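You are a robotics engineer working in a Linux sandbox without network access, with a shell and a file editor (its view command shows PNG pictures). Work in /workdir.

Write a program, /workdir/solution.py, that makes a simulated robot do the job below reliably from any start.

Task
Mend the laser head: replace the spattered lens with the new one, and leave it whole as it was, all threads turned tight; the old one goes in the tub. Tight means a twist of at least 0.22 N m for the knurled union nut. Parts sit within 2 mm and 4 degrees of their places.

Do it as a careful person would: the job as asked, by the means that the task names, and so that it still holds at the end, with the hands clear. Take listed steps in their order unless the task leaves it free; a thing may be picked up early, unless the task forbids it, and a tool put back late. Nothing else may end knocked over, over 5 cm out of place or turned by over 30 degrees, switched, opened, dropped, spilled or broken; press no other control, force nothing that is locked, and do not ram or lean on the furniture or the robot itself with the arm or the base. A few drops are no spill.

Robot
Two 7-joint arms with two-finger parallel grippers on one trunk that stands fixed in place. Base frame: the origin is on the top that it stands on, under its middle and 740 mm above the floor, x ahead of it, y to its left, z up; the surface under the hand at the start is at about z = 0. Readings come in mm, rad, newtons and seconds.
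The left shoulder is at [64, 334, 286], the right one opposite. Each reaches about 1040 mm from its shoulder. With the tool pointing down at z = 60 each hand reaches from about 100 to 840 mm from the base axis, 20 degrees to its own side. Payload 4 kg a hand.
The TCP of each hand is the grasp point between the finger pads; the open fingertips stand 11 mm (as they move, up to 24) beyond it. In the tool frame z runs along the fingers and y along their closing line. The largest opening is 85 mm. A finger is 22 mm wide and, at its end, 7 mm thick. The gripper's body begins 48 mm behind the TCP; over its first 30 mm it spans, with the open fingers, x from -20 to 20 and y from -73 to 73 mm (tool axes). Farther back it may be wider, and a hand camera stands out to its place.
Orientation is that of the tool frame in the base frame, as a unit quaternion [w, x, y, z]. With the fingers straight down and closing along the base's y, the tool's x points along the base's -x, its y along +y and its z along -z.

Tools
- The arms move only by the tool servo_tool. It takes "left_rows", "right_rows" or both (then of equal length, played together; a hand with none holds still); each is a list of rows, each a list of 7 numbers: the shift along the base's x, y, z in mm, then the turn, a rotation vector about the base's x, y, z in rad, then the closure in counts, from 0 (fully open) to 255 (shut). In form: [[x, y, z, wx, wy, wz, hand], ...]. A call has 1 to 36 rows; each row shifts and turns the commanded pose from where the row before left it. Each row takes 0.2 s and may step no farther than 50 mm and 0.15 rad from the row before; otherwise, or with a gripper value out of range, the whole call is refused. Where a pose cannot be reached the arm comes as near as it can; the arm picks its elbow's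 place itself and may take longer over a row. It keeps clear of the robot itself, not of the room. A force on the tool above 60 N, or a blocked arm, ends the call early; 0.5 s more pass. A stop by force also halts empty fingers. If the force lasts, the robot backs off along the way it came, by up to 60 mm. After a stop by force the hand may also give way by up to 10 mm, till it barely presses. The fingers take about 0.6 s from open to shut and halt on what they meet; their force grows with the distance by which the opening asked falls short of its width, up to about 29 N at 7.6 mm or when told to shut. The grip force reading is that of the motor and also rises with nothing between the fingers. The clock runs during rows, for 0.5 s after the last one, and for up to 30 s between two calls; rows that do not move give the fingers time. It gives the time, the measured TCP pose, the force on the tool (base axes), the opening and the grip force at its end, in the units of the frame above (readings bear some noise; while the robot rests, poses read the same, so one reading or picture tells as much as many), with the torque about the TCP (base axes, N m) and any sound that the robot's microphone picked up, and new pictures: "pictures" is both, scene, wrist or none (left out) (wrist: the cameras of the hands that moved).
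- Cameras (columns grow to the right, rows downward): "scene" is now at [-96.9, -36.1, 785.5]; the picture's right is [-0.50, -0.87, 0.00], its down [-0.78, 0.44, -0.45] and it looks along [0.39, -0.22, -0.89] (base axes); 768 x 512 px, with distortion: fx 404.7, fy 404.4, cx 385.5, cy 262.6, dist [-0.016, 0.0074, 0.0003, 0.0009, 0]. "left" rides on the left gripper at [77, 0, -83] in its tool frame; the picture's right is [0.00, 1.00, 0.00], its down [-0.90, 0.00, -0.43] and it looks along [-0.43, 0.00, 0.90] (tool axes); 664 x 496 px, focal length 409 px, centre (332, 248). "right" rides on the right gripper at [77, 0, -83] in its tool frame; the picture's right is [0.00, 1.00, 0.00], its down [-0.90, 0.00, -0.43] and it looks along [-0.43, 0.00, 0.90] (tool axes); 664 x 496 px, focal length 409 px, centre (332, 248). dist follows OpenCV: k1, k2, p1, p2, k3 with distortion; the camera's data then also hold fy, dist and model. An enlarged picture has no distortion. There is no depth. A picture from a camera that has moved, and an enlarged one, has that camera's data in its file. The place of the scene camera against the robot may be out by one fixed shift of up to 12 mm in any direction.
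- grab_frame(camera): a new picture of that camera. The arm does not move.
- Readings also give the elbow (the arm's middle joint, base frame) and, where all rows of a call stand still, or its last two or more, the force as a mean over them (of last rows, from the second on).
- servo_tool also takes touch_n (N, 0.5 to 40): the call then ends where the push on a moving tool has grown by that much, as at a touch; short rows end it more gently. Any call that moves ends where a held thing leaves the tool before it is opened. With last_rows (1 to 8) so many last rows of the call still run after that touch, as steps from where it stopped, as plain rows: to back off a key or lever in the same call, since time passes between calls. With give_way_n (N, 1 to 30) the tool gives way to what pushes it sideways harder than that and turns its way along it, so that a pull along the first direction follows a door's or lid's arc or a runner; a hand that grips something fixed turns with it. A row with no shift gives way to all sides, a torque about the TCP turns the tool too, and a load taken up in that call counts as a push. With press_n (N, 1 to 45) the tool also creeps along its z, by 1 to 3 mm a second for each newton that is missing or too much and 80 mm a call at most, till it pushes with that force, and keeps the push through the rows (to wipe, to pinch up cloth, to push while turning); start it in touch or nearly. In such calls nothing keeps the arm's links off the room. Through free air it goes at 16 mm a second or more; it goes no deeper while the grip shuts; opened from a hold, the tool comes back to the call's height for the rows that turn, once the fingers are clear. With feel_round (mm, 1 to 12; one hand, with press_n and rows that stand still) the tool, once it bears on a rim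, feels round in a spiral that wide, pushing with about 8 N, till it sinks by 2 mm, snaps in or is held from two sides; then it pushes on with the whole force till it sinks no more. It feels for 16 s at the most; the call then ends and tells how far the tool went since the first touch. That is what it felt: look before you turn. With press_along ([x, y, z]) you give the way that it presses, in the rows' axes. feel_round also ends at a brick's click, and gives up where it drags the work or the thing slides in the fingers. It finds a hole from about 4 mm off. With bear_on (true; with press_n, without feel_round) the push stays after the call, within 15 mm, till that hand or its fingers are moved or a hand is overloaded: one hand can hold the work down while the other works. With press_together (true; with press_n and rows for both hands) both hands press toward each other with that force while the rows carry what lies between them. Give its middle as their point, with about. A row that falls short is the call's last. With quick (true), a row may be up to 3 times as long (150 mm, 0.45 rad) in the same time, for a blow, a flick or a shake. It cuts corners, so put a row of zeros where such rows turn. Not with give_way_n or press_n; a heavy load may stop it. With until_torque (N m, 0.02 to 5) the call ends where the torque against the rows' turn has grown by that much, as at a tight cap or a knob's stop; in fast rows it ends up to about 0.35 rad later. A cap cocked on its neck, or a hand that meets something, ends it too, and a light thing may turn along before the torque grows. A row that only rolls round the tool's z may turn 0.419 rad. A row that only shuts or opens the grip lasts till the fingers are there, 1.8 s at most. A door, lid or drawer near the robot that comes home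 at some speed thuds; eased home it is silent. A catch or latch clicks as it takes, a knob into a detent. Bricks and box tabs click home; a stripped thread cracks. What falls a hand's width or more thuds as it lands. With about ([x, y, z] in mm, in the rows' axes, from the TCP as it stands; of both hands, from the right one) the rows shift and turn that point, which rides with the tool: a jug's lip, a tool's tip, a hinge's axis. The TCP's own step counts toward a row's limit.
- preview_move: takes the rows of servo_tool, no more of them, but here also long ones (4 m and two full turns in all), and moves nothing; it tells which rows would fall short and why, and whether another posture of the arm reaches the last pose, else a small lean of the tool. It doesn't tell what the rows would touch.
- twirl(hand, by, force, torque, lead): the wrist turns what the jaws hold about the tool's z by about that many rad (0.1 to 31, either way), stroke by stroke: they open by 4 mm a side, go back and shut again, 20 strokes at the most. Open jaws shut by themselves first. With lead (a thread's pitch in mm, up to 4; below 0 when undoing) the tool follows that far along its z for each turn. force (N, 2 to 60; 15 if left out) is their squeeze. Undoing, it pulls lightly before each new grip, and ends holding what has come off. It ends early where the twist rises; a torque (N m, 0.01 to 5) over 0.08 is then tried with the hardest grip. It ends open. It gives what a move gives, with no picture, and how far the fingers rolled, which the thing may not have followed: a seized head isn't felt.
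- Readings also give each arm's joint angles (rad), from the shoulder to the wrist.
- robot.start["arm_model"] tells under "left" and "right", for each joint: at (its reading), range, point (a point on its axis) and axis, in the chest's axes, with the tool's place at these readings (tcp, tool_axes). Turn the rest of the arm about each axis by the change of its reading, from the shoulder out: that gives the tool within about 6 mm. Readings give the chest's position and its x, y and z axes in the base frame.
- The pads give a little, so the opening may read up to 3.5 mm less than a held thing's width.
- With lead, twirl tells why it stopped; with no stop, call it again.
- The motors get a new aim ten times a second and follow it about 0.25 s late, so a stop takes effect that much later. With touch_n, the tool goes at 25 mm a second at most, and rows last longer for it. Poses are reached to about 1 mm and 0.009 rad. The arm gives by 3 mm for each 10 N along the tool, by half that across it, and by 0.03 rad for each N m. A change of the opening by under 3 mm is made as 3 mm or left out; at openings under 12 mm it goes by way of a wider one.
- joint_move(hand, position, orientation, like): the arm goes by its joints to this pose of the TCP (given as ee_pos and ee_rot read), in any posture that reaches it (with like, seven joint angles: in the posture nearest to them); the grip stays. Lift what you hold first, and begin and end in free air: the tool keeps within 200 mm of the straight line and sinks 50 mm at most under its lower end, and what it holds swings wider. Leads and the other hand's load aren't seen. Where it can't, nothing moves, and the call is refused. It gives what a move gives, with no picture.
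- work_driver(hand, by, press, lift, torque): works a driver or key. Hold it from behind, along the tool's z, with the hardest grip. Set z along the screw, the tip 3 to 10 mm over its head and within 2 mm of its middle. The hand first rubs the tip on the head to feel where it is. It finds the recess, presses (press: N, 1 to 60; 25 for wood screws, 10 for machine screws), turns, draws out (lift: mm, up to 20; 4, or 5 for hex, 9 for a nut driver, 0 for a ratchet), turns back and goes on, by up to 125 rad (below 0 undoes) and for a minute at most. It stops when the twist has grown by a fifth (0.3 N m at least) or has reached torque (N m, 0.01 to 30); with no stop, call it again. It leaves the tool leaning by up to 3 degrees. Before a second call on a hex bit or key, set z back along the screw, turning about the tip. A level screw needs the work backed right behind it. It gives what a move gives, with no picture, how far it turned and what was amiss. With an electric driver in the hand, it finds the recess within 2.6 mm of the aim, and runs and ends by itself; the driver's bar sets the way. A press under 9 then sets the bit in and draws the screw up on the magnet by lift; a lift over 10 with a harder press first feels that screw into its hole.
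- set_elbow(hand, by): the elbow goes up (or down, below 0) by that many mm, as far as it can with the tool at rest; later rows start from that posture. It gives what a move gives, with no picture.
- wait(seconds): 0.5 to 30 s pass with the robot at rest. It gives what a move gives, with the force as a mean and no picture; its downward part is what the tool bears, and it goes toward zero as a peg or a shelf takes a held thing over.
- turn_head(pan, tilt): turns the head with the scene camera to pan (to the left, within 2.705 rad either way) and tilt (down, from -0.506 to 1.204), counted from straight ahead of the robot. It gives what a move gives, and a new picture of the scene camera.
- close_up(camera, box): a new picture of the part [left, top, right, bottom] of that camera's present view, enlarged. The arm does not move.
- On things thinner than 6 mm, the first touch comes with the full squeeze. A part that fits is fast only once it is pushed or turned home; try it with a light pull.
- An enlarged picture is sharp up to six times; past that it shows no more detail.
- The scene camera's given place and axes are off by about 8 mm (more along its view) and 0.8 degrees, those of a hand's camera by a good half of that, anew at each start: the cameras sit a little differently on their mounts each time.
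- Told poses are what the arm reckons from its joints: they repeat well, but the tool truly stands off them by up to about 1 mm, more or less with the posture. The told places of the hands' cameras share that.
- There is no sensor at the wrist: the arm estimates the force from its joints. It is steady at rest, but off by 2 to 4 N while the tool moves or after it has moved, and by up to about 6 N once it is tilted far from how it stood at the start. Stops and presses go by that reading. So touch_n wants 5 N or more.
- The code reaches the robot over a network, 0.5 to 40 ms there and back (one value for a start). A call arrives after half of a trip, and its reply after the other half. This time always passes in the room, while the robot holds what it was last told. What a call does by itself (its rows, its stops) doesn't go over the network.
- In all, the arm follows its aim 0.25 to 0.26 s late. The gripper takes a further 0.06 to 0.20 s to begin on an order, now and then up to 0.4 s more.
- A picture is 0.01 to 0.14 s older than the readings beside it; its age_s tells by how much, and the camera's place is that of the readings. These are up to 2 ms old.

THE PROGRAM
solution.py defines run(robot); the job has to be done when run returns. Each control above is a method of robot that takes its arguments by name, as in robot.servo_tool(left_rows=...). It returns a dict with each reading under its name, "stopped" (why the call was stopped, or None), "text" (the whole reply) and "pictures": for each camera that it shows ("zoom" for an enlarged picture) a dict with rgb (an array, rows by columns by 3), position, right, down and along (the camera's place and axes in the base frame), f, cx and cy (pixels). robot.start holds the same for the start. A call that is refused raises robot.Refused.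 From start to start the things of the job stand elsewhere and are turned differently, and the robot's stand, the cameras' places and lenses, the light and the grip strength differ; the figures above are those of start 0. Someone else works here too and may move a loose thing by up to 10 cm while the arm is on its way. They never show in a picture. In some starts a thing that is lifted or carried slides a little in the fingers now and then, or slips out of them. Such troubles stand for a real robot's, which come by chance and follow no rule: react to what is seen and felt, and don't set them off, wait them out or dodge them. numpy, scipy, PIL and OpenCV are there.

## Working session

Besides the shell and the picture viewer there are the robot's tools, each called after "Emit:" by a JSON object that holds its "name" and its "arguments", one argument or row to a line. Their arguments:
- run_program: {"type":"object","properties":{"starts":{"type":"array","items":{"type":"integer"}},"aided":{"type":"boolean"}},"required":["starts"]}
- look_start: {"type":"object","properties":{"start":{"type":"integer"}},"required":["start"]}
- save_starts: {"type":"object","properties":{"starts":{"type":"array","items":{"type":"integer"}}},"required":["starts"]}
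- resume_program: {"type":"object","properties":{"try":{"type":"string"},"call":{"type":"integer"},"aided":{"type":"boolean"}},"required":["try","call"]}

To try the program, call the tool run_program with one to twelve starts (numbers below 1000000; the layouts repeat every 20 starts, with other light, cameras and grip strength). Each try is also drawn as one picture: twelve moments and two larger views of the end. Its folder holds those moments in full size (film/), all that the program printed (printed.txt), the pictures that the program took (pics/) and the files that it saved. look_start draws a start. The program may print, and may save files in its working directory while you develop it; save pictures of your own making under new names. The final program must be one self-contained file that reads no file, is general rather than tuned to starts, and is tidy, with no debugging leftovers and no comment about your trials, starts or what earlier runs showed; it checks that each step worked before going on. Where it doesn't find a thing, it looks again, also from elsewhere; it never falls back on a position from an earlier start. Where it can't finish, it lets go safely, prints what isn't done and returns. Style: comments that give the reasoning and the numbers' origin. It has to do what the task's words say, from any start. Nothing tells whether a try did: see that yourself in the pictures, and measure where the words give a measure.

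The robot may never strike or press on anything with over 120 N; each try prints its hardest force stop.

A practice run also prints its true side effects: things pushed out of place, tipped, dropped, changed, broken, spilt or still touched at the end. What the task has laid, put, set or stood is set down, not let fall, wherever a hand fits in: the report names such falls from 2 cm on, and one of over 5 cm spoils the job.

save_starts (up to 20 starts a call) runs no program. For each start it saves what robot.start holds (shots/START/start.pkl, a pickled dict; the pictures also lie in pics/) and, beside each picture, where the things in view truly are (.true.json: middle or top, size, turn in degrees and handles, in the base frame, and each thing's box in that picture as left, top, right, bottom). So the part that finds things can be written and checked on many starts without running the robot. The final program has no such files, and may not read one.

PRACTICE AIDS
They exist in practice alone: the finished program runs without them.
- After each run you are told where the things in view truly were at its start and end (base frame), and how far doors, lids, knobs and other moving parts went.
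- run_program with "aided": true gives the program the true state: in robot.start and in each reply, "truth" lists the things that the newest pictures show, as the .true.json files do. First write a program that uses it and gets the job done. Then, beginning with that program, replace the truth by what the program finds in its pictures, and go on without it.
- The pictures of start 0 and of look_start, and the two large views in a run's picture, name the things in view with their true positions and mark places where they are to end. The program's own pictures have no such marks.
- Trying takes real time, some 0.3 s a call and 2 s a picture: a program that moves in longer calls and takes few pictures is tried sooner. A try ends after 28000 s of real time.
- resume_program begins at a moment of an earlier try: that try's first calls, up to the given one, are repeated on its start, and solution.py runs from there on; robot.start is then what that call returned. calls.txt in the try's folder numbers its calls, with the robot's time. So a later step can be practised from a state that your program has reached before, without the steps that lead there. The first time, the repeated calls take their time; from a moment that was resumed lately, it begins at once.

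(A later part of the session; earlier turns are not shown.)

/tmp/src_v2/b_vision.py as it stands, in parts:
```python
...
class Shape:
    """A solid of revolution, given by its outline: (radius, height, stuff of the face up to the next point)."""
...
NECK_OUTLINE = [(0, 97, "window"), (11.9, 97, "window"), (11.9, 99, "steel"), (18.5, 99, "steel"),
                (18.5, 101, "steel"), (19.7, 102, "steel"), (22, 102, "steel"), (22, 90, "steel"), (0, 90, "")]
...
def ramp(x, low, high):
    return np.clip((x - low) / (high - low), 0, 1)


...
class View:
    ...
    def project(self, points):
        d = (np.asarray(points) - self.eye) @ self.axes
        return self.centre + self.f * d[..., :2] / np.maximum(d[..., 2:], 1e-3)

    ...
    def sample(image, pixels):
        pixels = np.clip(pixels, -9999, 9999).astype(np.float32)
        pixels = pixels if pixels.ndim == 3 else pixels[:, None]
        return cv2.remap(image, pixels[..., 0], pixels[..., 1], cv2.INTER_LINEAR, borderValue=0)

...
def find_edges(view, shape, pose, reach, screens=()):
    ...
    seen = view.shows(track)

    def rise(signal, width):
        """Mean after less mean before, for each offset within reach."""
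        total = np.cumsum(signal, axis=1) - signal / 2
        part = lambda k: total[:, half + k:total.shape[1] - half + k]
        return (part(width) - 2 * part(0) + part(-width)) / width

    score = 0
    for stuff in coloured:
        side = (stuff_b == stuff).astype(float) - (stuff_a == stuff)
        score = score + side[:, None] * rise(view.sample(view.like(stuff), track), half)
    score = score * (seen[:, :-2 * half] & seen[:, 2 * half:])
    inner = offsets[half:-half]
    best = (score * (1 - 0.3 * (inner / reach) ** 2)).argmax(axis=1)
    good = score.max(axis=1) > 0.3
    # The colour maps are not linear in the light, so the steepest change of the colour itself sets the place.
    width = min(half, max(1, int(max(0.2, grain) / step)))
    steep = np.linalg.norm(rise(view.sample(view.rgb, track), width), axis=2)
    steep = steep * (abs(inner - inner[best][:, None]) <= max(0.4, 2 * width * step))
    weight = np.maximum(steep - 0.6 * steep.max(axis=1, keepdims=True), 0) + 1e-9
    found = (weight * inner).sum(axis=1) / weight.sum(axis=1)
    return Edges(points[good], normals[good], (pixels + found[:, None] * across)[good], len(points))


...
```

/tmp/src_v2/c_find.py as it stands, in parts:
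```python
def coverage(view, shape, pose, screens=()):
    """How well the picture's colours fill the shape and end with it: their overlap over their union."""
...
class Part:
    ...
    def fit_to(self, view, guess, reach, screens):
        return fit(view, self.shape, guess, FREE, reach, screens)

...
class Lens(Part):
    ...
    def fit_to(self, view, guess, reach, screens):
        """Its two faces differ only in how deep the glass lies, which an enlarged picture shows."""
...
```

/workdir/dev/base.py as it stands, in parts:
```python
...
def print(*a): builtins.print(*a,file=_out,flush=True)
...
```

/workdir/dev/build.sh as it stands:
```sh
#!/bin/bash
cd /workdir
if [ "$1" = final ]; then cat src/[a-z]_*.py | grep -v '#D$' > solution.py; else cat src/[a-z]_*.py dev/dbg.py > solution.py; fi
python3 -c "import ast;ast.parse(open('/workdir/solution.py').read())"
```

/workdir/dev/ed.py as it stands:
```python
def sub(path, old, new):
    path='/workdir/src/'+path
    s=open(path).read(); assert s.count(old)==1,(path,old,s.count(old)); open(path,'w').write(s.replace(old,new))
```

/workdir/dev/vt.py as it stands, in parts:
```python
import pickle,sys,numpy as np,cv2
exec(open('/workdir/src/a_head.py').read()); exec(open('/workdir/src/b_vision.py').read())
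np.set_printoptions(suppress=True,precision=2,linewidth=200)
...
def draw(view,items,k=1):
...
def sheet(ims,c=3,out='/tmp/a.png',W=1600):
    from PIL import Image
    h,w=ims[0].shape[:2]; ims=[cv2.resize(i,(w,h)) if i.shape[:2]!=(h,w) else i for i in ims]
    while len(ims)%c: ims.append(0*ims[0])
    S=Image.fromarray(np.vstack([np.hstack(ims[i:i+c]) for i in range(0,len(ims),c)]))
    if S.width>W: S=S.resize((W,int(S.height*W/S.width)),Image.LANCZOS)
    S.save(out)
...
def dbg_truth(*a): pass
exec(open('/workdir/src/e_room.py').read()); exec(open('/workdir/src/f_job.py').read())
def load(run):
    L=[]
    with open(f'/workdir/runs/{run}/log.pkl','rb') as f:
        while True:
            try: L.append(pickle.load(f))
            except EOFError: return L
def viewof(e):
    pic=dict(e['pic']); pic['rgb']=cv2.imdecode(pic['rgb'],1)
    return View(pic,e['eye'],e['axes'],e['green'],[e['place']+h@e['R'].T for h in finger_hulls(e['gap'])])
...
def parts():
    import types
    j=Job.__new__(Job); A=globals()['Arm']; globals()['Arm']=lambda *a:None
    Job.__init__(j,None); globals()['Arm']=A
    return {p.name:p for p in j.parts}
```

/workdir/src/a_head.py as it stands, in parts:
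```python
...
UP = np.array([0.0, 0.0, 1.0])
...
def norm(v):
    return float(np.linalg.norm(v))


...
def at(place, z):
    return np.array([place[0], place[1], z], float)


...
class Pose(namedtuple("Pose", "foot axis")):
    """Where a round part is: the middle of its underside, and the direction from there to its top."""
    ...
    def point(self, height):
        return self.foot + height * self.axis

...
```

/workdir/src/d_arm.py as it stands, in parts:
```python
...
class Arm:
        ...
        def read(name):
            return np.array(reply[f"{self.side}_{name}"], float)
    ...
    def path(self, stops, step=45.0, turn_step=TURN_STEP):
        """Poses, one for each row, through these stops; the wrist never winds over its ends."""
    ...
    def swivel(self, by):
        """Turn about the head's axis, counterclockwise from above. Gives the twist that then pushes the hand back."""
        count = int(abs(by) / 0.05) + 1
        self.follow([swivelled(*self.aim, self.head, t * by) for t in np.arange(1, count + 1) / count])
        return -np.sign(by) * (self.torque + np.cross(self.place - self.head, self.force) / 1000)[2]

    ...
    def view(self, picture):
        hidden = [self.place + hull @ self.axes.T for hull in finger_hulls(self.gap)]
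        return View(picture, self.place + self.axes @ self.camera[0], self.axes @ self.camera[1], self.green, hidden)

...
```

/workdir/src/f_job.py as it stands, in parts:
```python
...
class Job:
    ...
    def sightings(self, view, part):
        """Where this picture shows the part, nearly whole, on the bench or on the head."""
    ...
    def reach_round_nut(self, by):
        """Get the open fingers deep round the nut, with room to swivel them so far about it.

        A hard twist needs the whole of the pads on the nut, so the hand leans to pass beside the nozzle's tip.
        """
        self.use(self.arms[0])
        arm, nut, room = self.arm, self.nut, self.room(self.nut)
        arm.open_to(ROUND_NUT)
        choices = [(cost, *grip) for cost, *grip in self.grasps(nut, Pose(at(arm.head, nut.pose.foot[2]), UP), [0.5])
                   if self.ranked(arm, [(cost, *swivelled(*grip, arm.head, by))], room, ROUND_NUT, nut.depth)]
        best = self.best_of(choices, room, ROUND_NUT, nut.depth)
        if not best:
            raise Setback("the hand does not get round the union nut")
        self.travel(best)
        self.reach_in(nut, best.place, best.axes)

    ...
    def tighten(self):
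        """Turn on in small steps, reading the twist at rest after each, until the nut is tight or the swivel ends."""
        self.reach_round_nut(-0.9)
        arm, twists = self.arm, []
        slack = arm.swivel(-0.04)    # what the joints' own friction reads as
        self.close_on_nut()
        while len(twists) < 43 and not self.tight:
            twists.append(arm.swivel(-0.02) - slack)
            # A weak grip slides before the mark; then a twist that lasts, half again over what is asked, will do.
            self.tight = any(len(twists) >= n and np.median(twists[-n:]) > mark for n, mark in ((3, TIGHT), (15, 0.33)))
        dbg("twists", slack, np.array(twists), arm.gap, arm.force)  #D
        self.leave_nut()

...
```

View /tmp/a.png

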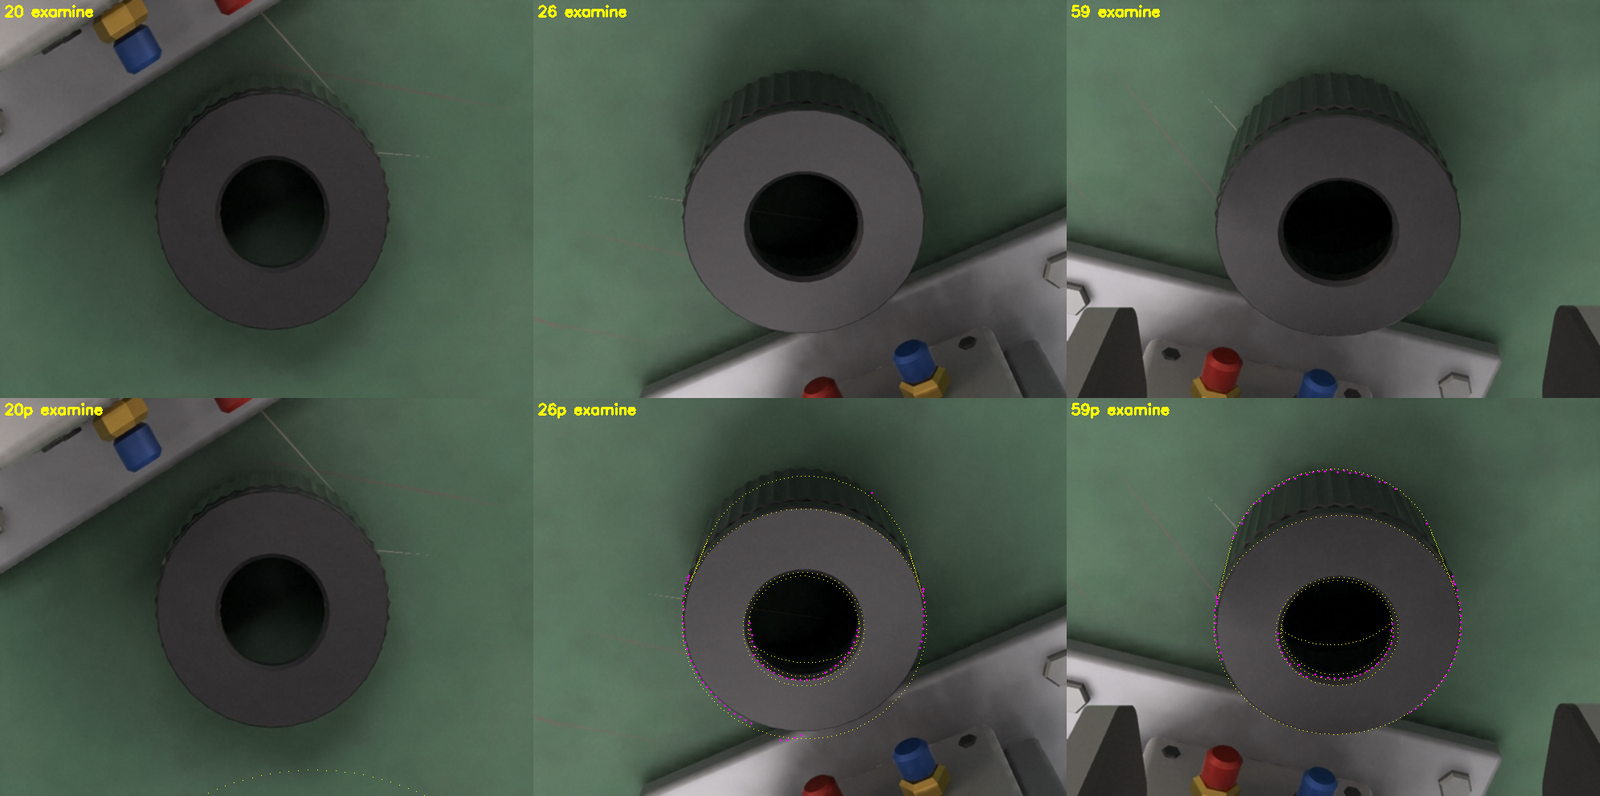

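```bash
cd /workdir && cat > dev/ev.py <<'EOF'
# offline: judge on logged close pictures, vs truth
exec(open('/workdir/dev/vt.py').read())
import glob,os
from multiprocessing import Pool
name=sys.argv[1]; TN={'nozzle':'welding nozzle','union nut':'knurled union nut'}.get(name,name)
def one(run):
    out=[]; P=parts(); p=P[name]; rng=np.random.default_rng(0)
    try: L=load(run)
    except Exception: return out
    for i,e in enumerate(L):
        if e['tag'] not in('examine','check_grip'): continue
        t=[t for t in e['truth'] if t['name']==TN]
        if not t or t[0]['tilt']>2: continue
        v=viewof(e); c=np.array(t[0]['centre'],float)
        if norm(v.project(c)-np.array(v.clear.shape[::-1])/2)>60: continue
        if e['tag']=='check_grip' and e['load']!=name: continue
        scr=[(P[n].shape,Pose(*q)) for n,q in e['poses'].items() if q and n!=name and n!=e['load']]+[(Shape(NECK_OUTLINE),Pose(e['head'],UP))]
        g=Pose(c-p.shape.height/2*UP+rng.normal(0,1.5,3)*[1,1,.5],UP)
        pose,ag=p.fit_to(v,g,6.0,scr); cov=coverage(v,p.shape,pose,scr)
        wrong=[f.sure for f in p.sightings(v,lambda px:[0.0 if c[2]<60 else p.seat],scr) if f.pose.tilt>0.3 or norm(f.pose.point(p.shape.height/2)-c)>8]
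        out.append((run,i,e['tag'][:3],c[2],ag,cov,*(pose.point(p.shape.height/2)-c),np.degrees(pose.tilt),max(wrong,default=0)))
    return out
runs=[os.path.basename(r) for pat in sys.argv[2:] for r in sorted(glob.glob('/workdir/runs/'+pat+'*'))]
with Pool(8) as pool: R=sum(pool.map(one,runs),[])
for grp,f in (('bench',lambda r:r[2]=='exa' and r[3]<60),('head',lambda r:r[2]=='exa' and r[3]>60),('hand',lambda r:r[2]=='che')):
    A=np.array([r[4:] for r in R if f(r)])
    if len(A): print(grp,len(A),'agree',np.percentile(A[:,0],[0,10,50]),'cov',np.percentile(A[:,1],[0,10,50]),'xy',np.percentile(np.hypot(A[:,2],A[:,3]),[50,90,100]),'z',np.percentile(A[:,4],[0,50,100]),'tilt',np.percentile(A[:,5],[50,90,100]),'wrong',np.percentile(A[:,6],[50,90,100]))
for r in sorted(R,key=lambda r:min(r[4],r[5]))[:8]: print(r[:3],np.array(r[3:]))
EOF
nproc; export OMP_NUM_THREADS=1 OPENBLAS_NUM_THREADS=1; time python3 dev/ev.py "union nut" 014 018
```

```text
2
bench 47 agree [0.45 0.5  0.64] cov [0.74 0.78 0.86] xy [0.68 1.28 1.48] z [-1.69 -0.56  2.09] tilt [0.55 2.51 7.03] wrong [0.24 0.38 0.45]
head 30 agree [0.61 0.75 0.87] cov [0.86 0.89 0.94] xy [0.42 1.   1.66] z [-1.18 -0.17  0.6 ] tilt [0.83 1.73 2.14] wrong [0.24 0.3  0.75]
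hand 66 agree [0.54 0.7  0.81] cov [0.82 0.89 0.96] xy [0.57 1.17 1.53] z [-1.04 -0.23  3.66] tilt [0.5  1.95 3.83] wrong [0.26 0.38 0.54]
('018_start0', 20, 'exa') [18.    0.45  0.74  1.15  0.13  0.62  3.08  0.12]
('018_start0', 26, 'exa') [18.    0.46  0.77  0.54 -0.36 -1.62  0.86  0.14]
('018_start0', 59, 'exa') [18.    0.46  0.78  0.73 -0.49 -0.9   0.16  0.18]
('018_start0', 67, 'exa') [18.    0.48  0.78  1.12 -0.45 -1.52  0.81  0.17]
('018_start0', 61, 'exa') [18.    0.5   0.75  1.21 -0.72  0.35  0.84  0.13]
('018_start0', 80, 'exa') [18.    0.5   0.79  0.19  0.08 -1.69  0.81  0.26]
('018_start0', 71, 'exa') [18.    0.51  0.8   0.38 -0.56 -1.26  0.39  0.2 ]
('014_start0', 24, 'exa') [18.    0.51  0.86 -0.31 -0.49 -0.54  0.27  0.25]
real	2m23.689s
user	4m19.886s
sys	0m0.941s
```

```bash
cd /workdir && python3 - <<'EOF'
exec(open('/workdir/dev/ed.py').read())
sub('b_vision.py','''    score = 0
    for stuff in coloured:
''','''    colours, width = view.sample(view.rgb, track), min(half, max(1, int(max(0.2, grain) / step)))
    steep = np.linalg.norm(rise(colours, width), axis=2)
    # Dark grey against steel or shadow shows only as a step in the light, of a tenth or so.
    contrast = steep / (np.linalg.norm(colours[:, half:-half], axis=2) + 30)
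    score = 0.45 * ((stuff_a == "dark") | (stuff_b == "dark"))[:, None] * ramp(contrast, 0.03, 0.12)
    for stuff in coloured:
''')
sub('b_vision.py','''    width = min(half, max(1, int(max(0.2, grain) / step)))
    steep = np.linalg.norm(rise(view.sample(view.rgb, track), width), axis=2)
    steep = steep *''','''    steep = steep *''')
EOF
export OMP_NUM_THREADS=1 OPENBLAS_NUM_THREADS=1; sed -i 's/Pool(8)/Pool(2)/' dev/ev.py; cat >> dev/ev.py <<'EOF'
print('wrong:')
for r in sorted(R,key=lambda r:-r[-1])[:5]: print(r[:3],np.array(r[3:]))
EOF
time python3 dev/ev.py "union nut" 014 018
```

```text
bench 47 agree [0.73 0.75 0.84] cov [0.72 0.78 0.86] xy [0.71 1.2  1.63] z [-4.13 -0.67  2.53] tilt [0.76 1.53 6.21] wrong [0.29 0.42 0.54]
head 30 agree [0.77 0.86 0.99] cov [0.86 0.89 0.94] xy [0.46 1.02 1.71] z [-1.18 -0.13  0.47] tilt [0.93 1.29 1.93] wrong [0.27 0.36 0.76]
hand 66 agree [0.74 0.79 0.86] cov [0.82 0.89 0.96] xy [0.51 1.02 1.24] z [-1.07 -0.23  0.74] tilt [0.45 1.   2.33] wrong [0.31 0.42 0.55]
('018_start0', 20, 'exa') [18.    0.75  0.72 -0.84  0.5  -4.13  3.77  0.19]
('018_start0', 28, 'exa') [18.    0.73  0.8   0.68 -0.47 -1.35  0.76  0.25]
('018_start0', 69, 'exa') [18.    0.73  0.82  0.31 -0.31 -1.24  0.75  0.27]
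('018_start0', 61, 'exa') [18.    0.73  0.75  0.91 -0.68 -1.42  0.83  0.19]
('014_start3', 17, 'che') [145.     0.74   0.89  -0.5    0.66  -0.12   0.25   0.26]
('018_start2', 18, 'che') [229.     0.74   0.9   -0.11   0.1    0.57   0.52   0.22]
('018_start0', 82, 'exa') [18.    0.75  0.83  0.   -0.47 -1.09  0.58  0.54]
('018_start0', 26, 'exa') [18.    0.75  0.77  0.63 -0.46 -1.82  0.78  0.29]
wrong:
('018_start2', 89, 'exa') [114.     0.87   0.89   1.66  -0.28   0.47   1.02   0.76]
('014_start0', 62, 'che') [230.     0.79   0.89  -0.2    0.21  -0.29   0.5    0.55]
('018_start0', 18, 'che') [230.     0.8    0.9    0.29   0.38  -0.81   0.57   0.54]
('018_start0', 82, 'exa') [18.    0.75  0.83  0.   -0.47 -1.09  0.58  0.54]
('014_start0', 18, 'che') [230.     0.78   0.82   0.09   0.17  -0.33   0.45   0.52]
real	2m8.997s
user	3m47.759s
sys	0m0.383s
```

```bash
cd /workdir && cat > /tmp/t2.py <<'EOF'
exec(open('/workdir/dev/vt.py').read())
P=parts(); p=P['union nut']; ims=[]
for run,i,lv in (('018_start2',89,96.),('018_start0',82,0.),('018_start0',20,0.)):
    e=load(run)[i]; v=viewof(e)
    scr=[(P[n].shape,Pose(*q)) for n,q in e['poses'].items() if q and n!=p.name and n!=e['load']]+[(Shape(NECK_OUTLINE),Pose(e['head'],UP))]
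    S=p.sightings(v,lambda px:[lv],scr)
    for f in S: print(run,i,round(f.sure,2),f.pose.point(17.5),np.degrees(f.pose.tilt))
    ims+= [draw(v,[(p.shape,f.pose)]) for f in (S*2)[:2]]
sheet(ims,c=2,W=1100)
EOF
python3 /tmp/t2.py
```

```text
018_start2 89 0.76 [146.49  12.64 116.95] 1.7475721815597127
018_start2 89 0.43 [140.73  12.3  115.7 ] 176.1511292924786
018_start2 89 0.19 [296.68  51.85 115.96] 2.495541583606476
018_start2 89 0.17 [300.63  54.15 121.13] 91.27241339301396
018_start2 89 0.15 [306.55  53.23 126.51] 88.33040569435465
018_start0 82 0.75 [181.   -82.47  16.91] 0.5853607437950902
018_start0 82 0.54 [249.82 -72.3   35.5 ] 87.15418805670424
018_start0 82 0.48 [249.73 -71.05  37.33] 85.75117410035926
018_start0 82 0.26 [183.65 -78.12  27.53] 82.78641382697998
018_start0 82 0.27 [182.32 -79.7   25.34] 178.62770537170343
018_start0 82 0.21 [182.4  -80.35  27.85] 88.43848156382211
018_start0 20 0.72 [187.05 -95.37  13.43] 3.977457383759529
018_start0 20 0.19 [ 191.66 -102.25   27.57] 89.77419075660345
018_start0 20 0.18 [ 201.19 -103.77   28.9 ] 87.04876351508454
```

View /tmp/a.png

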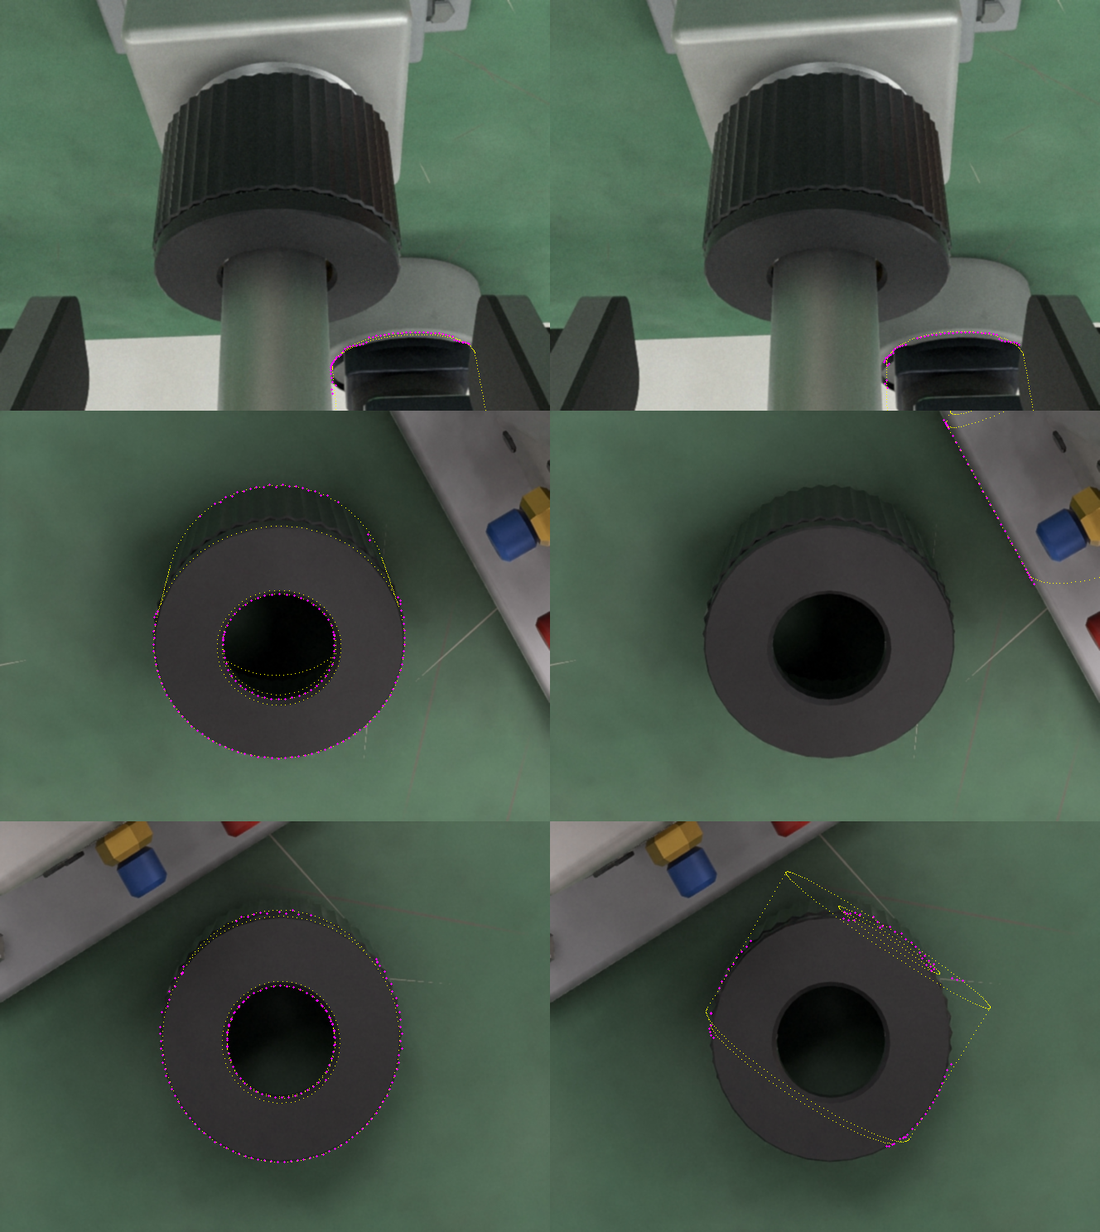

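```bash
cd /workdir && python3 - <<'EOF'
exec(open('/workdir/dev/ed.py').read())
sub('f_job.py','Pose(at(arm.head, nut.pose.foot[2]), UP), [0.5])','Pose(at(arm.head, nut.pose.foot[2]), UP), [0.6])')
sub('f_job.py',"slack = arm.swivel(-0.04)    # what","slack = np.median([arm.swivel(-0.02) for _ in range(3)])    # what")
sub('f_job.py',"len(twists) < 43","len(twists) < 42")
EOF
dev/build.sh; grep -vE "judge|pic |close|stroke|best|in hand|stopped: stopped" runs/018_start3/out.txt | cut -c1-150 | sed -n 12,100p
```

```text
 263.1 #127 GRIP union nut c [136.05  94.44  28.9 ] tilt 0.31 sure 0.88 ERR [ 1.  -0.6 -0.1] true tilt 0
 266.3 #129 set down union nut [136.  94.   0.] [ 0. -0.  1.] -0.1
 268.8 #132 SEE union nut c [136.15  94.08  17.26] tilt 0.58 sure 0.71 ERR [ 0.1  0.1 -0.7] true tilt 0
 268.8 #132 STEP load None ['spattered lens', 'nozzle'] []
 272.7 #136 SEE nozzle c [275.6  100.78 149.73] tilt 0.17 sure 0.79 ERR [-0.4  0.8 -0.3] true tilt 0
 279.6 #140 STEP load nozzle ['spattered lens'] []
 279.6 #141 GRIP nozzle c [275.18 100.84 150.24] tilt 0.37 sure 0.78 ERR [ 0.2 -0.2  0.2] true tilt 0
 281.8 #143 SLIP the nozzle slipped out of the fingers [236.57  57.25 145.15]
 281.8 #143 STEP load None ['spattered lens'] ['nozzle', 'spattered lens']
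 285.4 #148 SEE nozzle c [274.72 100.25 149.81] tilt 0.18 sure 0.69 ERR [-0.3  1.2 -0.2] true tilt 0
 289.3 #153 SEE nozzle c [275.13  99.67 149.75] tilt 0.1 sure 0.8 ERR [ 0.1  0.7 -0.2] true tilt 0
 289.3 #153 STEP load None ['spattered lens', 'nozzle'] []
 293.8 #157 SEE nozzle c [274.89  99.74 149.49] tilt 0.08 sure 0.73 ERR [-0.1  0.7 -0.5] true tilt 0
 301.2 #161 STEP load nozzle ['spattered lens'] ['spattered lens']
 301.2 #162 GRIP nozzle c [275.11  99.7  170.29] tilt 0.64 sure 0.88 ERR [0.1 0.7 0.3] true tilt 0
 311.2 #168 GRIP nozzle c [138.35 -59.82  53.95] tilt 0.52 sure 0.83 ERR [ 0.3  0.2 -0. ] true tilt 1
 314.6 #170 set down nozzle [138. -60.   0.] [ 0. -0.  1.] 0.45
 317.0 #173 SEE nozzle c [138.18 -59.32  41.19] tilt 0.27 sure 0.77 ERR [ 0.2  0.7 -0.8] true tilt 0
 317.0 #173 STEP load None ['spattered lens'] ['spattered lens']
 327.2 #182 SEE spattered lens c [275.21 101.52 106.77] tilt 150.75 sure 0.72 ERR [ 0.2  1.5 -0.2] true tilt 0
 333.7 #187 SEE spattered lens c [214.93 107.87  29.07] tilt 80.4 sure 0.64 ERR [-60.1   7.9 -77.9] true tilt 0
 339.9 #192 SEE spattered lens c [274.66  99.36 108.97] tilt 144.48 sure 0.64 ERR [-0.3 -0.6  2. ] true tilt 0
 345.6 #197 SEE spattered lens c [272.79  97.97 107.17] tilt 150.81 sure 0.35 ERR [-2.2 -2.   0.2] true tilt 0
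 354.9 #202 SEE spattered lens c [275.08 100.02 107.17] tilt 0.66 sure 0.78 ERR [0.1 0.  0.2] true tilt 0
 354.9 #202 STEP load None ['spattered lens'] []
 361.5 #206 SEE spattered lens c [275.58  99.83 107.36] tilt 0.39 sure 0.88 ERR [ 0.6 -0.2  0.4] true tilt 0
 367.4 #210 STEP load spattered lens [] []
 369.9 #213 tub (array([277., -85.]), np.float64(1.5707963267948966))
 369.9 #214 GRIP spattered lens c [275.43 -80.61 148.53] tilt 0.44 sure 0.93 ERR [0.4 0.4 0.5] true tilt 0
 377.1 #220 GRIP spattered lens c [276.59 -84.53  23.36] tilt 0.52 sure 0.86 ERR [0.6 0.5 0.4] true tilt 1
 380.4 #222 set down spattered lens [277. -85.   4.] [0. 0. 1.] 1.06
 382.5 #225 SEE spattered lens c [277.19 -84.29  11.53] tilt 0.81 sure 0.75 ERR [ 0.2  0.7 -0.5] true tilt 0
 382.5 #225 STEP load None [] []
 396.4 #233 SEE new lens c [197.55 261.5   13.59] tilt 0.32 sure 0.84 ERR [-0.5  0.5 -0.4] true tilt 0
 402.4 #237 STEP load new lens [] []
 402.4 #238 GRIP new lens c [197.76 261.15  34.02] tilt 0.25 sure 0.89 ERR [-0.2  0.1  0. ] true tilt 0
 405.3 #240     heard: thud
 405.3 #240 SLIP the new lens slipped out of the fingers [245.74 160.66 122.03]
 407.9 #242 STEP load None [] ['new lens']
 417.6 #249 SEE new lens c [233.09 189.69  18.23] tilt 90.83 sure 0.94 ERR [0.1 0.7 0.2] true tilt 90
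 421.8 #254 SEE new lens c [233.22 189.36  18.36] tilt 90.53 sure 0.96 ERR [0.2 0.4 0.4] true tilt 90
 421.8 #254 STEP load None [] []
 435.7 #262 SEE new lens c [233.02 189.69  18.22] tilt 90.22 sure 0.94 ERR [0.  0.7 0.2] true tilt 90
 441.9 #266 STEP load new lens [] []
 441.9 #267 GRIP new lens c [232.62 189.3   38.93] tilt 90.03 sure 0.95 ERR [-0.4  0.3  0.9] true tilt 90
 441.9 #268 GRIP new lens c [232.62 189.29  38.93] tilt 90.01 sure 0.95 ERR [-0.4  0.3  0.9] true tilt 90
 454.1 #274 GRIP new lens c [ 375.96 -209.45   30.04] tilt 91.05 sure 0.88 ERR [-0.   0.5  0. ] true tilt 91
 457.6 #276 set down new lens [ 376.02 -202.5    17.95] [-0. -1.  0.] 0.56
 459.8 #279 SEE new lens c [ 382.45 -210.37   17.87] tilt 90.37 sure 0.93 ERR [ 0.5  0.6 -0.1] true tilt 90
 459.8 #279 STEP load None [] []
 465.3 #285 SEE new lens c [ 382.38 -210.75   18.33] tilt 89.79 sure 0.97 ERR [0.4 0.3 0.3] true tilt 90
 471.6 #289 SLIP the new lens slipped out of the fingers [ 382.54 -203.25   38.61]
 473.8 #291 STEP load None [] ['new lens']
 486.2 #298 SEE new lens c [ 389.91 -189.28    6.69] tilt 0.86 sure 0.7 ERR [-0.1  1.7 -1.3] true tilt 0
 491.2 #303 SEE new lens c [ 390.91 -190.33    7.93] tilt 0.22 sure 0.78 ERR [ 0.9  0.7 -0.1] true tilt 0
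 491.2 #303 STEP load None [] []
 498.2 #309 SEE new lens c [ 390.82 -190.34    7.88] tilt 0.23 sure 0.89 ERR [ 0.8  0.7 -0.1] true tilt 0
 504.3 #313 STEP load new lens [] []
 504.3 #314 GRIP new lens c [ 390.09 -189.89   29.1 ] tilt 2.01 sure 0.91 ERR [0.1 0.1 1.1] true tilt 2
 509.2 #318 GRIP new lens c [274.92 100.95 130.75] tilt 0.12 sure 0.89 ERR [ 0.9 -0.   0.8] true tilt 0
 510.6 #320 GRIP new lens c [275.15 100.18 116.69] tilt 0.16 sure 0.92 ERR [0.1 0.2 0.7] true tilt 0
 513.5 #322 on head new lens 1.69 [ 0.6 -0.3  1.5]
 515.5 #325 SEE new lens c [275.34  99.98 107.46] tilt 0.31 sure 0.87 ERR [ 0.3 -0.   0.5] true tilt 0
 515.5 #326 head [274.7  100.64   0.  ] 0.9
 515.5 #326 STEP load None ['new lens'] []
 520.5 #332 SEE nozzle c [138.21 -59.43  41.16] tilt 0.4 sure 0.81 ERR [ 0.2  0.6 -0.8] true tilt 0
 528.0 #336 STEP load nozzle ['new lens'] []
 528.0 #337 GRIP nozzle c [138.21 -60.26  62.99] tilt 0.12 sure 0.82 ERR [ 1.2 -0.3 -0. ] true tilt 0
 532.5 #341 GRIP nozzle c [274.69 101.32 173.59] tilt 0.17 sure 0.89 ERR [0.7 0.3 0.6] true tilt 0
 533.9 #343 GRIP nozzle c [274.51 100.28 160.06] tilt 0.26 sure 0.88 ERR [0.5 0.3 0.1] true tilt 0
 537.0 #345 on head nozzle 0.36 [ 1.8 -0.3  0.8]
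 539.4 #348 SEE nozzle c [274.61 100.95 149.29] tilt 0.13 sure 0.81 ERR [-0.4  0.9 -0.7] true tilt 0
 539.4 #349 head [274.91 100.24   0.  ] 0.83
 539.4 #349 STEP load None ['new lens', 'nozzle'] []
 544.8 #355 SEE union nut c [135.87  93.95  17.54] tilt 0.18 sure 0.7 ERR [-0.1 -0.  -0.5] true tilt 0
 551.2 #359 STEP load union nut ['new lens', 'nozzle'] []
 551.2 #360 GRIP union nut c [136.33  93.56  37.42] tilt 0.45 sure 0.88 ERR [ 0.3 -0.4 -0.6] true tilt 0
 558.3 #364 GRIP union nut c [274.95 101.28 219.66] tilt 0.12 sure 0.86 ERR [-0.1  0.3 -0.3] true tilt 0
 560.3 #366 GRIP union nut c [275.14 100.46 190.73] tilt 0.13 sure 0.88 ERR [ 0.1  0.5 -0.3] true tilt 0
 570.2 #369 on head union nut 0.53 [ 1.  -0.1  1.4]
 572.4 #372 SEE union nut c [275.41 100.69 120.2 ] tilt 1.49 sure 0.91 ERR [0.4 0.7 0.2] true tilt 0
 572.4 #372 STEP load None ['new lens', 'nozzle', 'union nut'] []
 580.6 #377 tip [275.  100.3 143.7] [ 1.4 -0.2  1.7]
 692.8 #416 SEE union nut c [275.33 100.24 113.76] tilt 0.39 sure 0.92 ERR [ 0.3  0.2 -0.2] true tilt 0
 706.4 #428 twists 0.01 [0.41 0.38 0.47 0.41 0.48] 53.3 [ 1.1  0.2 -0.7]
 708.9 #431 SEE union nut c [275.91  99.18 114.03] tilt 0.19 sure 0.81 ERR [ 0.9 -0.8  0. ] true tilt 0
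 708.9 #431 STEP load None ['new lens', 'nozzle', 'union nut'] []
 713.1 #435 tub (array([277., -85.]), np.float64(1.5707963267948966))
 713.1 #436 SEE spattered lens c [276.99 -84.71  10.57] tilt 0.86 sure 0.71 ERR [-0.   0.3 -1.4] true tilt 0
```

Emit:
{"name": "run_program", "arguments": {
  "starts": [4,6,7,8,9,10,11,12,13,14,15,16],
  "aided": true
}}

```text
start 4: the program ran to its end; ended at 1088 s after 691 calls; force stops 0; side effects: none; picture: runs/019_start4/film.png
truly, at the start (base frame, mm): new lens middle [157.0, 242.0, 11.0], turned -123.0 degrees; welding nozzle middle [275.0, 50.0, 150.0], turned -90.0 degrees; knurled union nut middle [275.0, 50.0, 114.0], turned -90.0 degrees; used tub top [275.0, -135.0, 4.0], turned -90.0 degrees; tub middle [275.0, -135.0, 16.0], turned -90.0 degrees; laser head leaflet middle [557.0, 70.0, 133.0], turned -106.0 degrees; optics pad middle [202.0, 202.0, 3.0], turned -68.0 degrees
truly, at the end (base frame, mm): welding nozzle middle [274.0, 50.0, 150.0], turned -74.0 degrees; knurled union nut middle [275.0, 50.0, 114.0], turned -40.0 degrees; spattered lens middle [276.0, -134.0, 22.0], turned -121.0 degrees; used tub top [275.0, -135.0, 4.0], turned -90.0 degrees
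Once more, as the union nut does not come off.
Looking for it, as the nozzle slipped out of the fingers.
Looking for it, as the nozzle slipped out of the fingers.
Looking for it, as the nozzle slipped out of the fingers.
Once more, as the new lens lies otherwise than it seemed.
Once more, as the new lens is not where it should be.
Looking for it, as the union nut slipped out of the fingers.
The laser head is mended.

start 6: the program ran to its end; ended at 1429 s after 920 calls; force stops 0; side effects: none; picture: runs/019_start6/film.png
truly, at the start (base frame, mm): new lens middle [132.0, 145.0, 8.0], turned -140.0 degrees; welding nozzle middle [225.0, 50.0, 150.0], turned -90.0 degrees; knurled union nut middle [225.0, 50.0, 114.0], turned -90.0 degrees; used tub top [225.0, -135.0, 4.0], turned -90.0 degrees; laser head leaflet middle [442.0, 131.0, 133.0], turned -105.0 degrees; optics pad middle [220.0, 220.0, 3.0], turned -90.0 degrees
truly, at the end (base frame, mm): welding nozzle middle [225.0, 50.0, 150.0], turned -12.0 degrees; knurled union nut middle [225.0, 50.0, 114.0], turned -39.0 degrees; spattered lens middle [226.0, -135.0, 12.0], turned -133.0 degrees; used tub top [225.0, -135.0, 4.0], turned -90.0 degrees
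Once more, as the union nut does not come off.
Looking for it, as the nozzle slipped out of the fingers.
Once more, as the spattered lens and the new lens had been moved.
Once more, as no hand gets at the spattered lens.
Once more, as no hand gets at the new lens.
Once more, as the new lens had been moved.
Once more, as the new lens is not where it should be.
Once more, as the new lens lies otherwise than it seemed.
Once more, as the new lens lies otherwise than it seemed.
Once more, as the new lens is not where it should be.
Once more, as no hand gets at the new lens.
Once more, as the new lens is not where it should be.
Once more, as the new lens lies otherwise than it seemed.
Once more, as the new lens is not where it should be.
Once more, as the spattered lens had been moved.
Once more, as the spattered lens is not where it should be.
Once more, as the spattered lens had been moved.
Once more, as the spattered lens is not where it should be.
Once more, as the new lens had been moved.
The laser head is mended.

start 7: the program ran to its end; ended at 912 s after 553 calls; force stops 0; side effects: none; picture: runs/019_start7/film.png
truly, at the start (base frame, mm): new lens middle [88.0, 59.0, 8.0], turned 79.0 degrees; welding nozzle middle [225.0, 100.0, 150.0], turned -90.0 degrees; knurled union nut middle [225.0, 100.0, 114.0], turned -90.0 degrees; used tub top [225.0, -85.0, 4.0], turned -90.0 degrees; laser head leaflet middle [428.0, 220.0, 133.0], turned -95.0 degrees; tub middle [225.0, -85.0, 16.0], turned -90.0 degrees
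truly, at the end (base frame, mm): welding nozzle middle [225.0, 100.0, 150.0], turned -93.0 degrees; knurled union nut middle [225.0, 100.0, 114.0], turned 49.0 degrees; spattered lens middle [225.0, -86.0, 12.0], turned -55.0 degrees; used tub top [225.0, -85.0, 4.0], turned -90.0 degrees
Once more, as the new lens is not where it should be.
Looking for it, as the nozzle slipped out of the fingers.
Once more, as the new lens lies otherwise than it seemed.
Once more, as the spattered lens had been moved.
Once more, as the spattered lens is not where it should be.
Once more, as the new lens is not where it should be.
Once more, as the new lens lies otherwise than it seemed.
Once more, as there is no way to set the new lens down.
The laser head is mended.

start 8: the program ran to its end; ended at 782 s after 451 calls; force stops 0; side effects: none; picture: runs/019_start8/film.png
truly, at the start (base frame, mm): new lens middle [84.0, 176.0, 8.0], turned 100.0 degrees; welding nozzle middle [175.0, 0.0, 150.0], turned -90.0 degrees; knurled union nut middle [175.0, 0.0, 114.0], turned -90.0 degrees; used tub top [175.0, -185.0, 4.0], turned -90.0 degrees; laser head leaflet middle [421.0, 114.0, 133.0], turned -79.0 degrees
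truly, at the end (base frame, mm): welding nozzle middle [175.0, 0.0, 150.0], turned 141.0 degrees; knurled union nut middle [175.0, 0.0, 114.0], turned -52.0 degrees; spattered lens middle [174.0, -185.0, 12.0], turned -71.0 degrees; used tub top [175.0, -185.0, 4.0], turned -90.0 degrees
Once more, as the union nut does not come off.
Looking for it, as the nozzle slipped out of the fingers.
Once more, as no hand gets at the new lens.
The laser head is mended.

start 9: the program ran to its end; ended at 552 s after 317 calls; force stops 0; side effects: none; picture: runs/019_start9/film.png
truly, at the start (base frame, mm): new lens middle [285.0, -34.0, 8.0], turned 55.0 degrees; welding nozzle middle [275.0, 50.0, 150.0], turned -90.0 degrees; knurled union nut middle [275.0, 50.0, 114.0], turned -90.0 degrees; used tub top [275.0, -135.0, 4.0], turned -90.0 degrees; laser head leaflet middle [478.0, 21.0, 133.0], turned -92.0 degrees; tub middle [275.0, -135.0, 16.0], turned -90.0 degrees; optics pad middle [270.0, 220.0, 3.0], turned -90.0 degrees
truly, at the end (base frame, mm): welding nozzle middle [275.0, 50.0, 150.0], turned -113.0 degrees; knurled union nut middle [275.0, 50.0, 114.0], turned 73.0 degrees; spattered lens middle [277.0, -136.0, 12.0], turned -61.0 degrees; used tub top [275.0, -135.0, 4.0], turned -90.0 degrees
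The laser head is mended.

start 10: the program ran to its end; ended at 602 s after 371 calls; force stops 0; side effects: none; picture: runs/019_start10/film.png
truly, at the start (base frame, mm): new lens middle [136.0, 88.0, 8.0], turned -116.0 degrees; welding nozzle middle [275.0, 50.0, 150.0], turned -90.0 degrees; knurled union nut middle [275.0, 50.0, 114.0], turned -90.0 degrees; used tub top [275.0, -135.0, 4.0], turned -90.0 degrees; laser head leaflet middle [498.0, -56.0, 133.0], turned -77.0 degrees
truly, at the end (base frame, mm): welding nozzle middle [274.0, 50.0, 150.0], turned -85.0 degrees; knurled union nut middle [275.0, 50.0, 114.0], turned 48.0 degrees; spattered lens middle [276.0, -135.0, 12.0], turned -54.0 degrees; used tub top [275.0, -135.0, 4.0], turned -90.0 degrees
The laser head is mended.

start 11: the program ran to its end; ended at 661 s after 435 calls; force stops 0; side effects: none; picture: runs/019_start11/film.png
truly, at the start (base frame, mm): new lens middle [160.0, -103.0, 8.0], turned -92.0 degrees; welding nozzle middle [275.0, 0.0, 150.0], turned -90.0 degrees; knurled union nut middle [275.0, 0.0, 114.0], turned -90.0 degrees; used tub top [275.0, -185.0, 4.0], turned -90.0 degrees; laser head leaflet middle [579.0, 47.0, 133.0], turned -79.0 degrees; optics pad middle [270.0, 170.0, 3.0], turned -90.0 degrees; tub middle [275.0, -185.0, 16.0], turned -90.0 degrees
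truly, at the end (base frame, mm): welding nozzle middle [275.0, 0.0, 150.0], turned -79.0 degrees; knurled union nut middle [275.0, 0.0, 114.0], turned 40.0 degrees; spattered lens middle [278.0, -184.0, 12.0], turned -60.0 degrees; used tub top [275.0, -185.0, 4.0], turned -90.0 degrees
The laser head is mended.

start 12: the program ran to its end; ended at 712 s after 390 calls; force stops 0; side effects: none; picture: runs/019_start12/film.png
truly, at the start (base frame, mm): new lens middle [191.0, -19.0, 14.0], turned -151.0 degrees; welding nozzle middle [225.0, 50.0, 150.0], turned -90.0 degrees; knurled union nut middle [225.0, 50.0, 114.0], turned -90.0 degrees; used tub top [225.0, -135.0, 4.0], turned -90.0 degrees; laser head leaflet middle [421.0, 113.0, 133.0], turned -97.0 degrees; optics pad middle [220.0, 220.0, 3.0], turned -90.0 degrees; tub middle [225.0, -135.0, 16.0], turned -90.0 degrees
truly, at the end (base frame, mm): welding nozzle middle [225.0, 50.0, 150.0], turned 19.0 degrees; knurled union nut middle [225.0, 50.0, 114.0], turned -50.0 degrees; spattered lens middle [226.0, -136.0, 12.0], turned -97.0 degrees; used tub top [225.0, -135.0, 4.0], turned -90.0 degrees
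Once more, as the union nut does not come off.
Once more, as no hand gets at the new lens.
The laser head is mended.

start 13: the program ran to its end; ended at 774 s after 454 calls; force stops 0; side effects: none; picture: runs/019_start13/film.png
truly, at the start (base frame, mm): new lens middle [268.0, -9.0, 8.0], turned 81.0 degrees; welding nozzle middle [175.0, 0.0, 150.0], turned -90.0 degrees; knurled union nut middle [175.0, 0.0, 114.0], turned -90.0 degrees; used tub top [175.0, -185.0, 4.0], turned -90.0 degrees; laser head leaflet middle [461.0, 53.0, 133.0], turned -105.0 degrees
truly, at the end (base frame, mm): welding nozzle middle [174.0, 0.0, 150.0], turned -34.0 degrees; knurled union nut middle [175.0, 0.0, 114.0], turned -43.0 degrees; spattered lens middle [175.0, -185.0, 12.0], turned -103.0 degrees; used tub top [175.0, -185.0, 4.0], turned -90.0 degrees
Once more, as the union nut does not come off.
The laser head is mended.

start 14: the program ran to its end; ended at 530 s after 313 calls; force stops 0; side effects: none; picture: runs/019_start14/film.png
truly, at the start (base frame, mm): new lens middle [68.0, 97.0, 8.0], turned 42.0 degrees; welding nozzle middle [225.0, 100.0, 150.0], turned -90.0 degrees; knurled union nut middle [225.0, 100.0, 114.0], turned -90.0 degrees; used tub top [225.0, -85.0, 4.0], turned -90.0 degrees; laser head leaflet middle [502.0, 85.0, 133.0], turned -98.0 degrees; optics pad middle [220.0, 270.0, 3.0], turned -90.0 degrees; tub middle [225.0, -85.0, 16.0], turned -90.0 degrees
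truly, at the end (base frame, mm): welding nozzle middle [225.0, 99.0, 150.0], turned -173.0 degrees; knurled union nut middle [225.0, 100.0, 116.0], turned 133.0 degrees; spattered lens middle [225.0, -84.0, 12.0], turned -61.0 degrees; used tub top [225.0, -85.0, 4.0], turned -90.0 degrees
The laser head is mended.

start 15: the program ran to its end; ended at 555 s after 314 calls; force stops 0; side effects: none; picture: runs/019_start15/film.png
truly, at the start (base frame, mm): new lens middle [164.0, 67.0, 8.0], turned -172.0 degrees; welding nozzle middle [275.0, -50.0, 150.0], turned -90.0 degrees; knurled union nut middle [275.0, -50.0, 114.0], turned -90.0 degrees; used tub top [275.0, -235.0, 4.0], turned -90.0 degrees; laser head leaflet middle [636.0, -75.0, 133.0], turned -87.0 degrees; tub middle [275.0, -235.0, 16.0], turned -90.0 degrees
truly, at the end (base frame, mm): welding nozzle middle [275.0, -49.0, 150.0], turned -117.0 degrees; knurled union nut middle [275.0, -50.0, 114.0], turned 52.0 degrees; spattered lens middle [275.0, -234.0, 12.0], turned -59.0 degrees; used tub top [275.0, -235.0, 4.0], turned -90.0 degrees
The laser head is mended.

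start 16: the program ran to its end; ended at 638 s after 382 calls; force stops 0; side effects: none; picture: runs/019_start16/film.png
truly, at the start (base frame, mm): new lens middle [256.0, 160.0, 13.0], turned -133.0 degrees; welding nozzle middle [275.0, -50.0, 150.0], turned -90.0 degrees; knurled union nut middle [275.0, -50.0, 114.0], turned -90.0 degrees; used tub top [275.0, -235.0, 4.0], turned -90.0 degrees; optics pad middle [281.0, 112.0, 3.0], turned -116.0 degrees; laser head leaflet middle [636.0, -69.0, 133.0], turned -83.0 degrees
truly, at the end (base frame, mm): welding nozzle middle [276.0, -50.0, 150.0], turned -114.0 degrees; knurled union nut middle [275.0, -50.0, 114.0], turned 55.0 degrees; spattered lens middle [274.0, -235.0, 12.0], turned -66.0 degrees; used tub top [275.0, -235.0, 4.0], turned -90.0 degrees
Looking for it, as the union nut slipped out of the fingers.
Looking for it, as the union nut slipped out of the fingers.
The laser head is mended.
```

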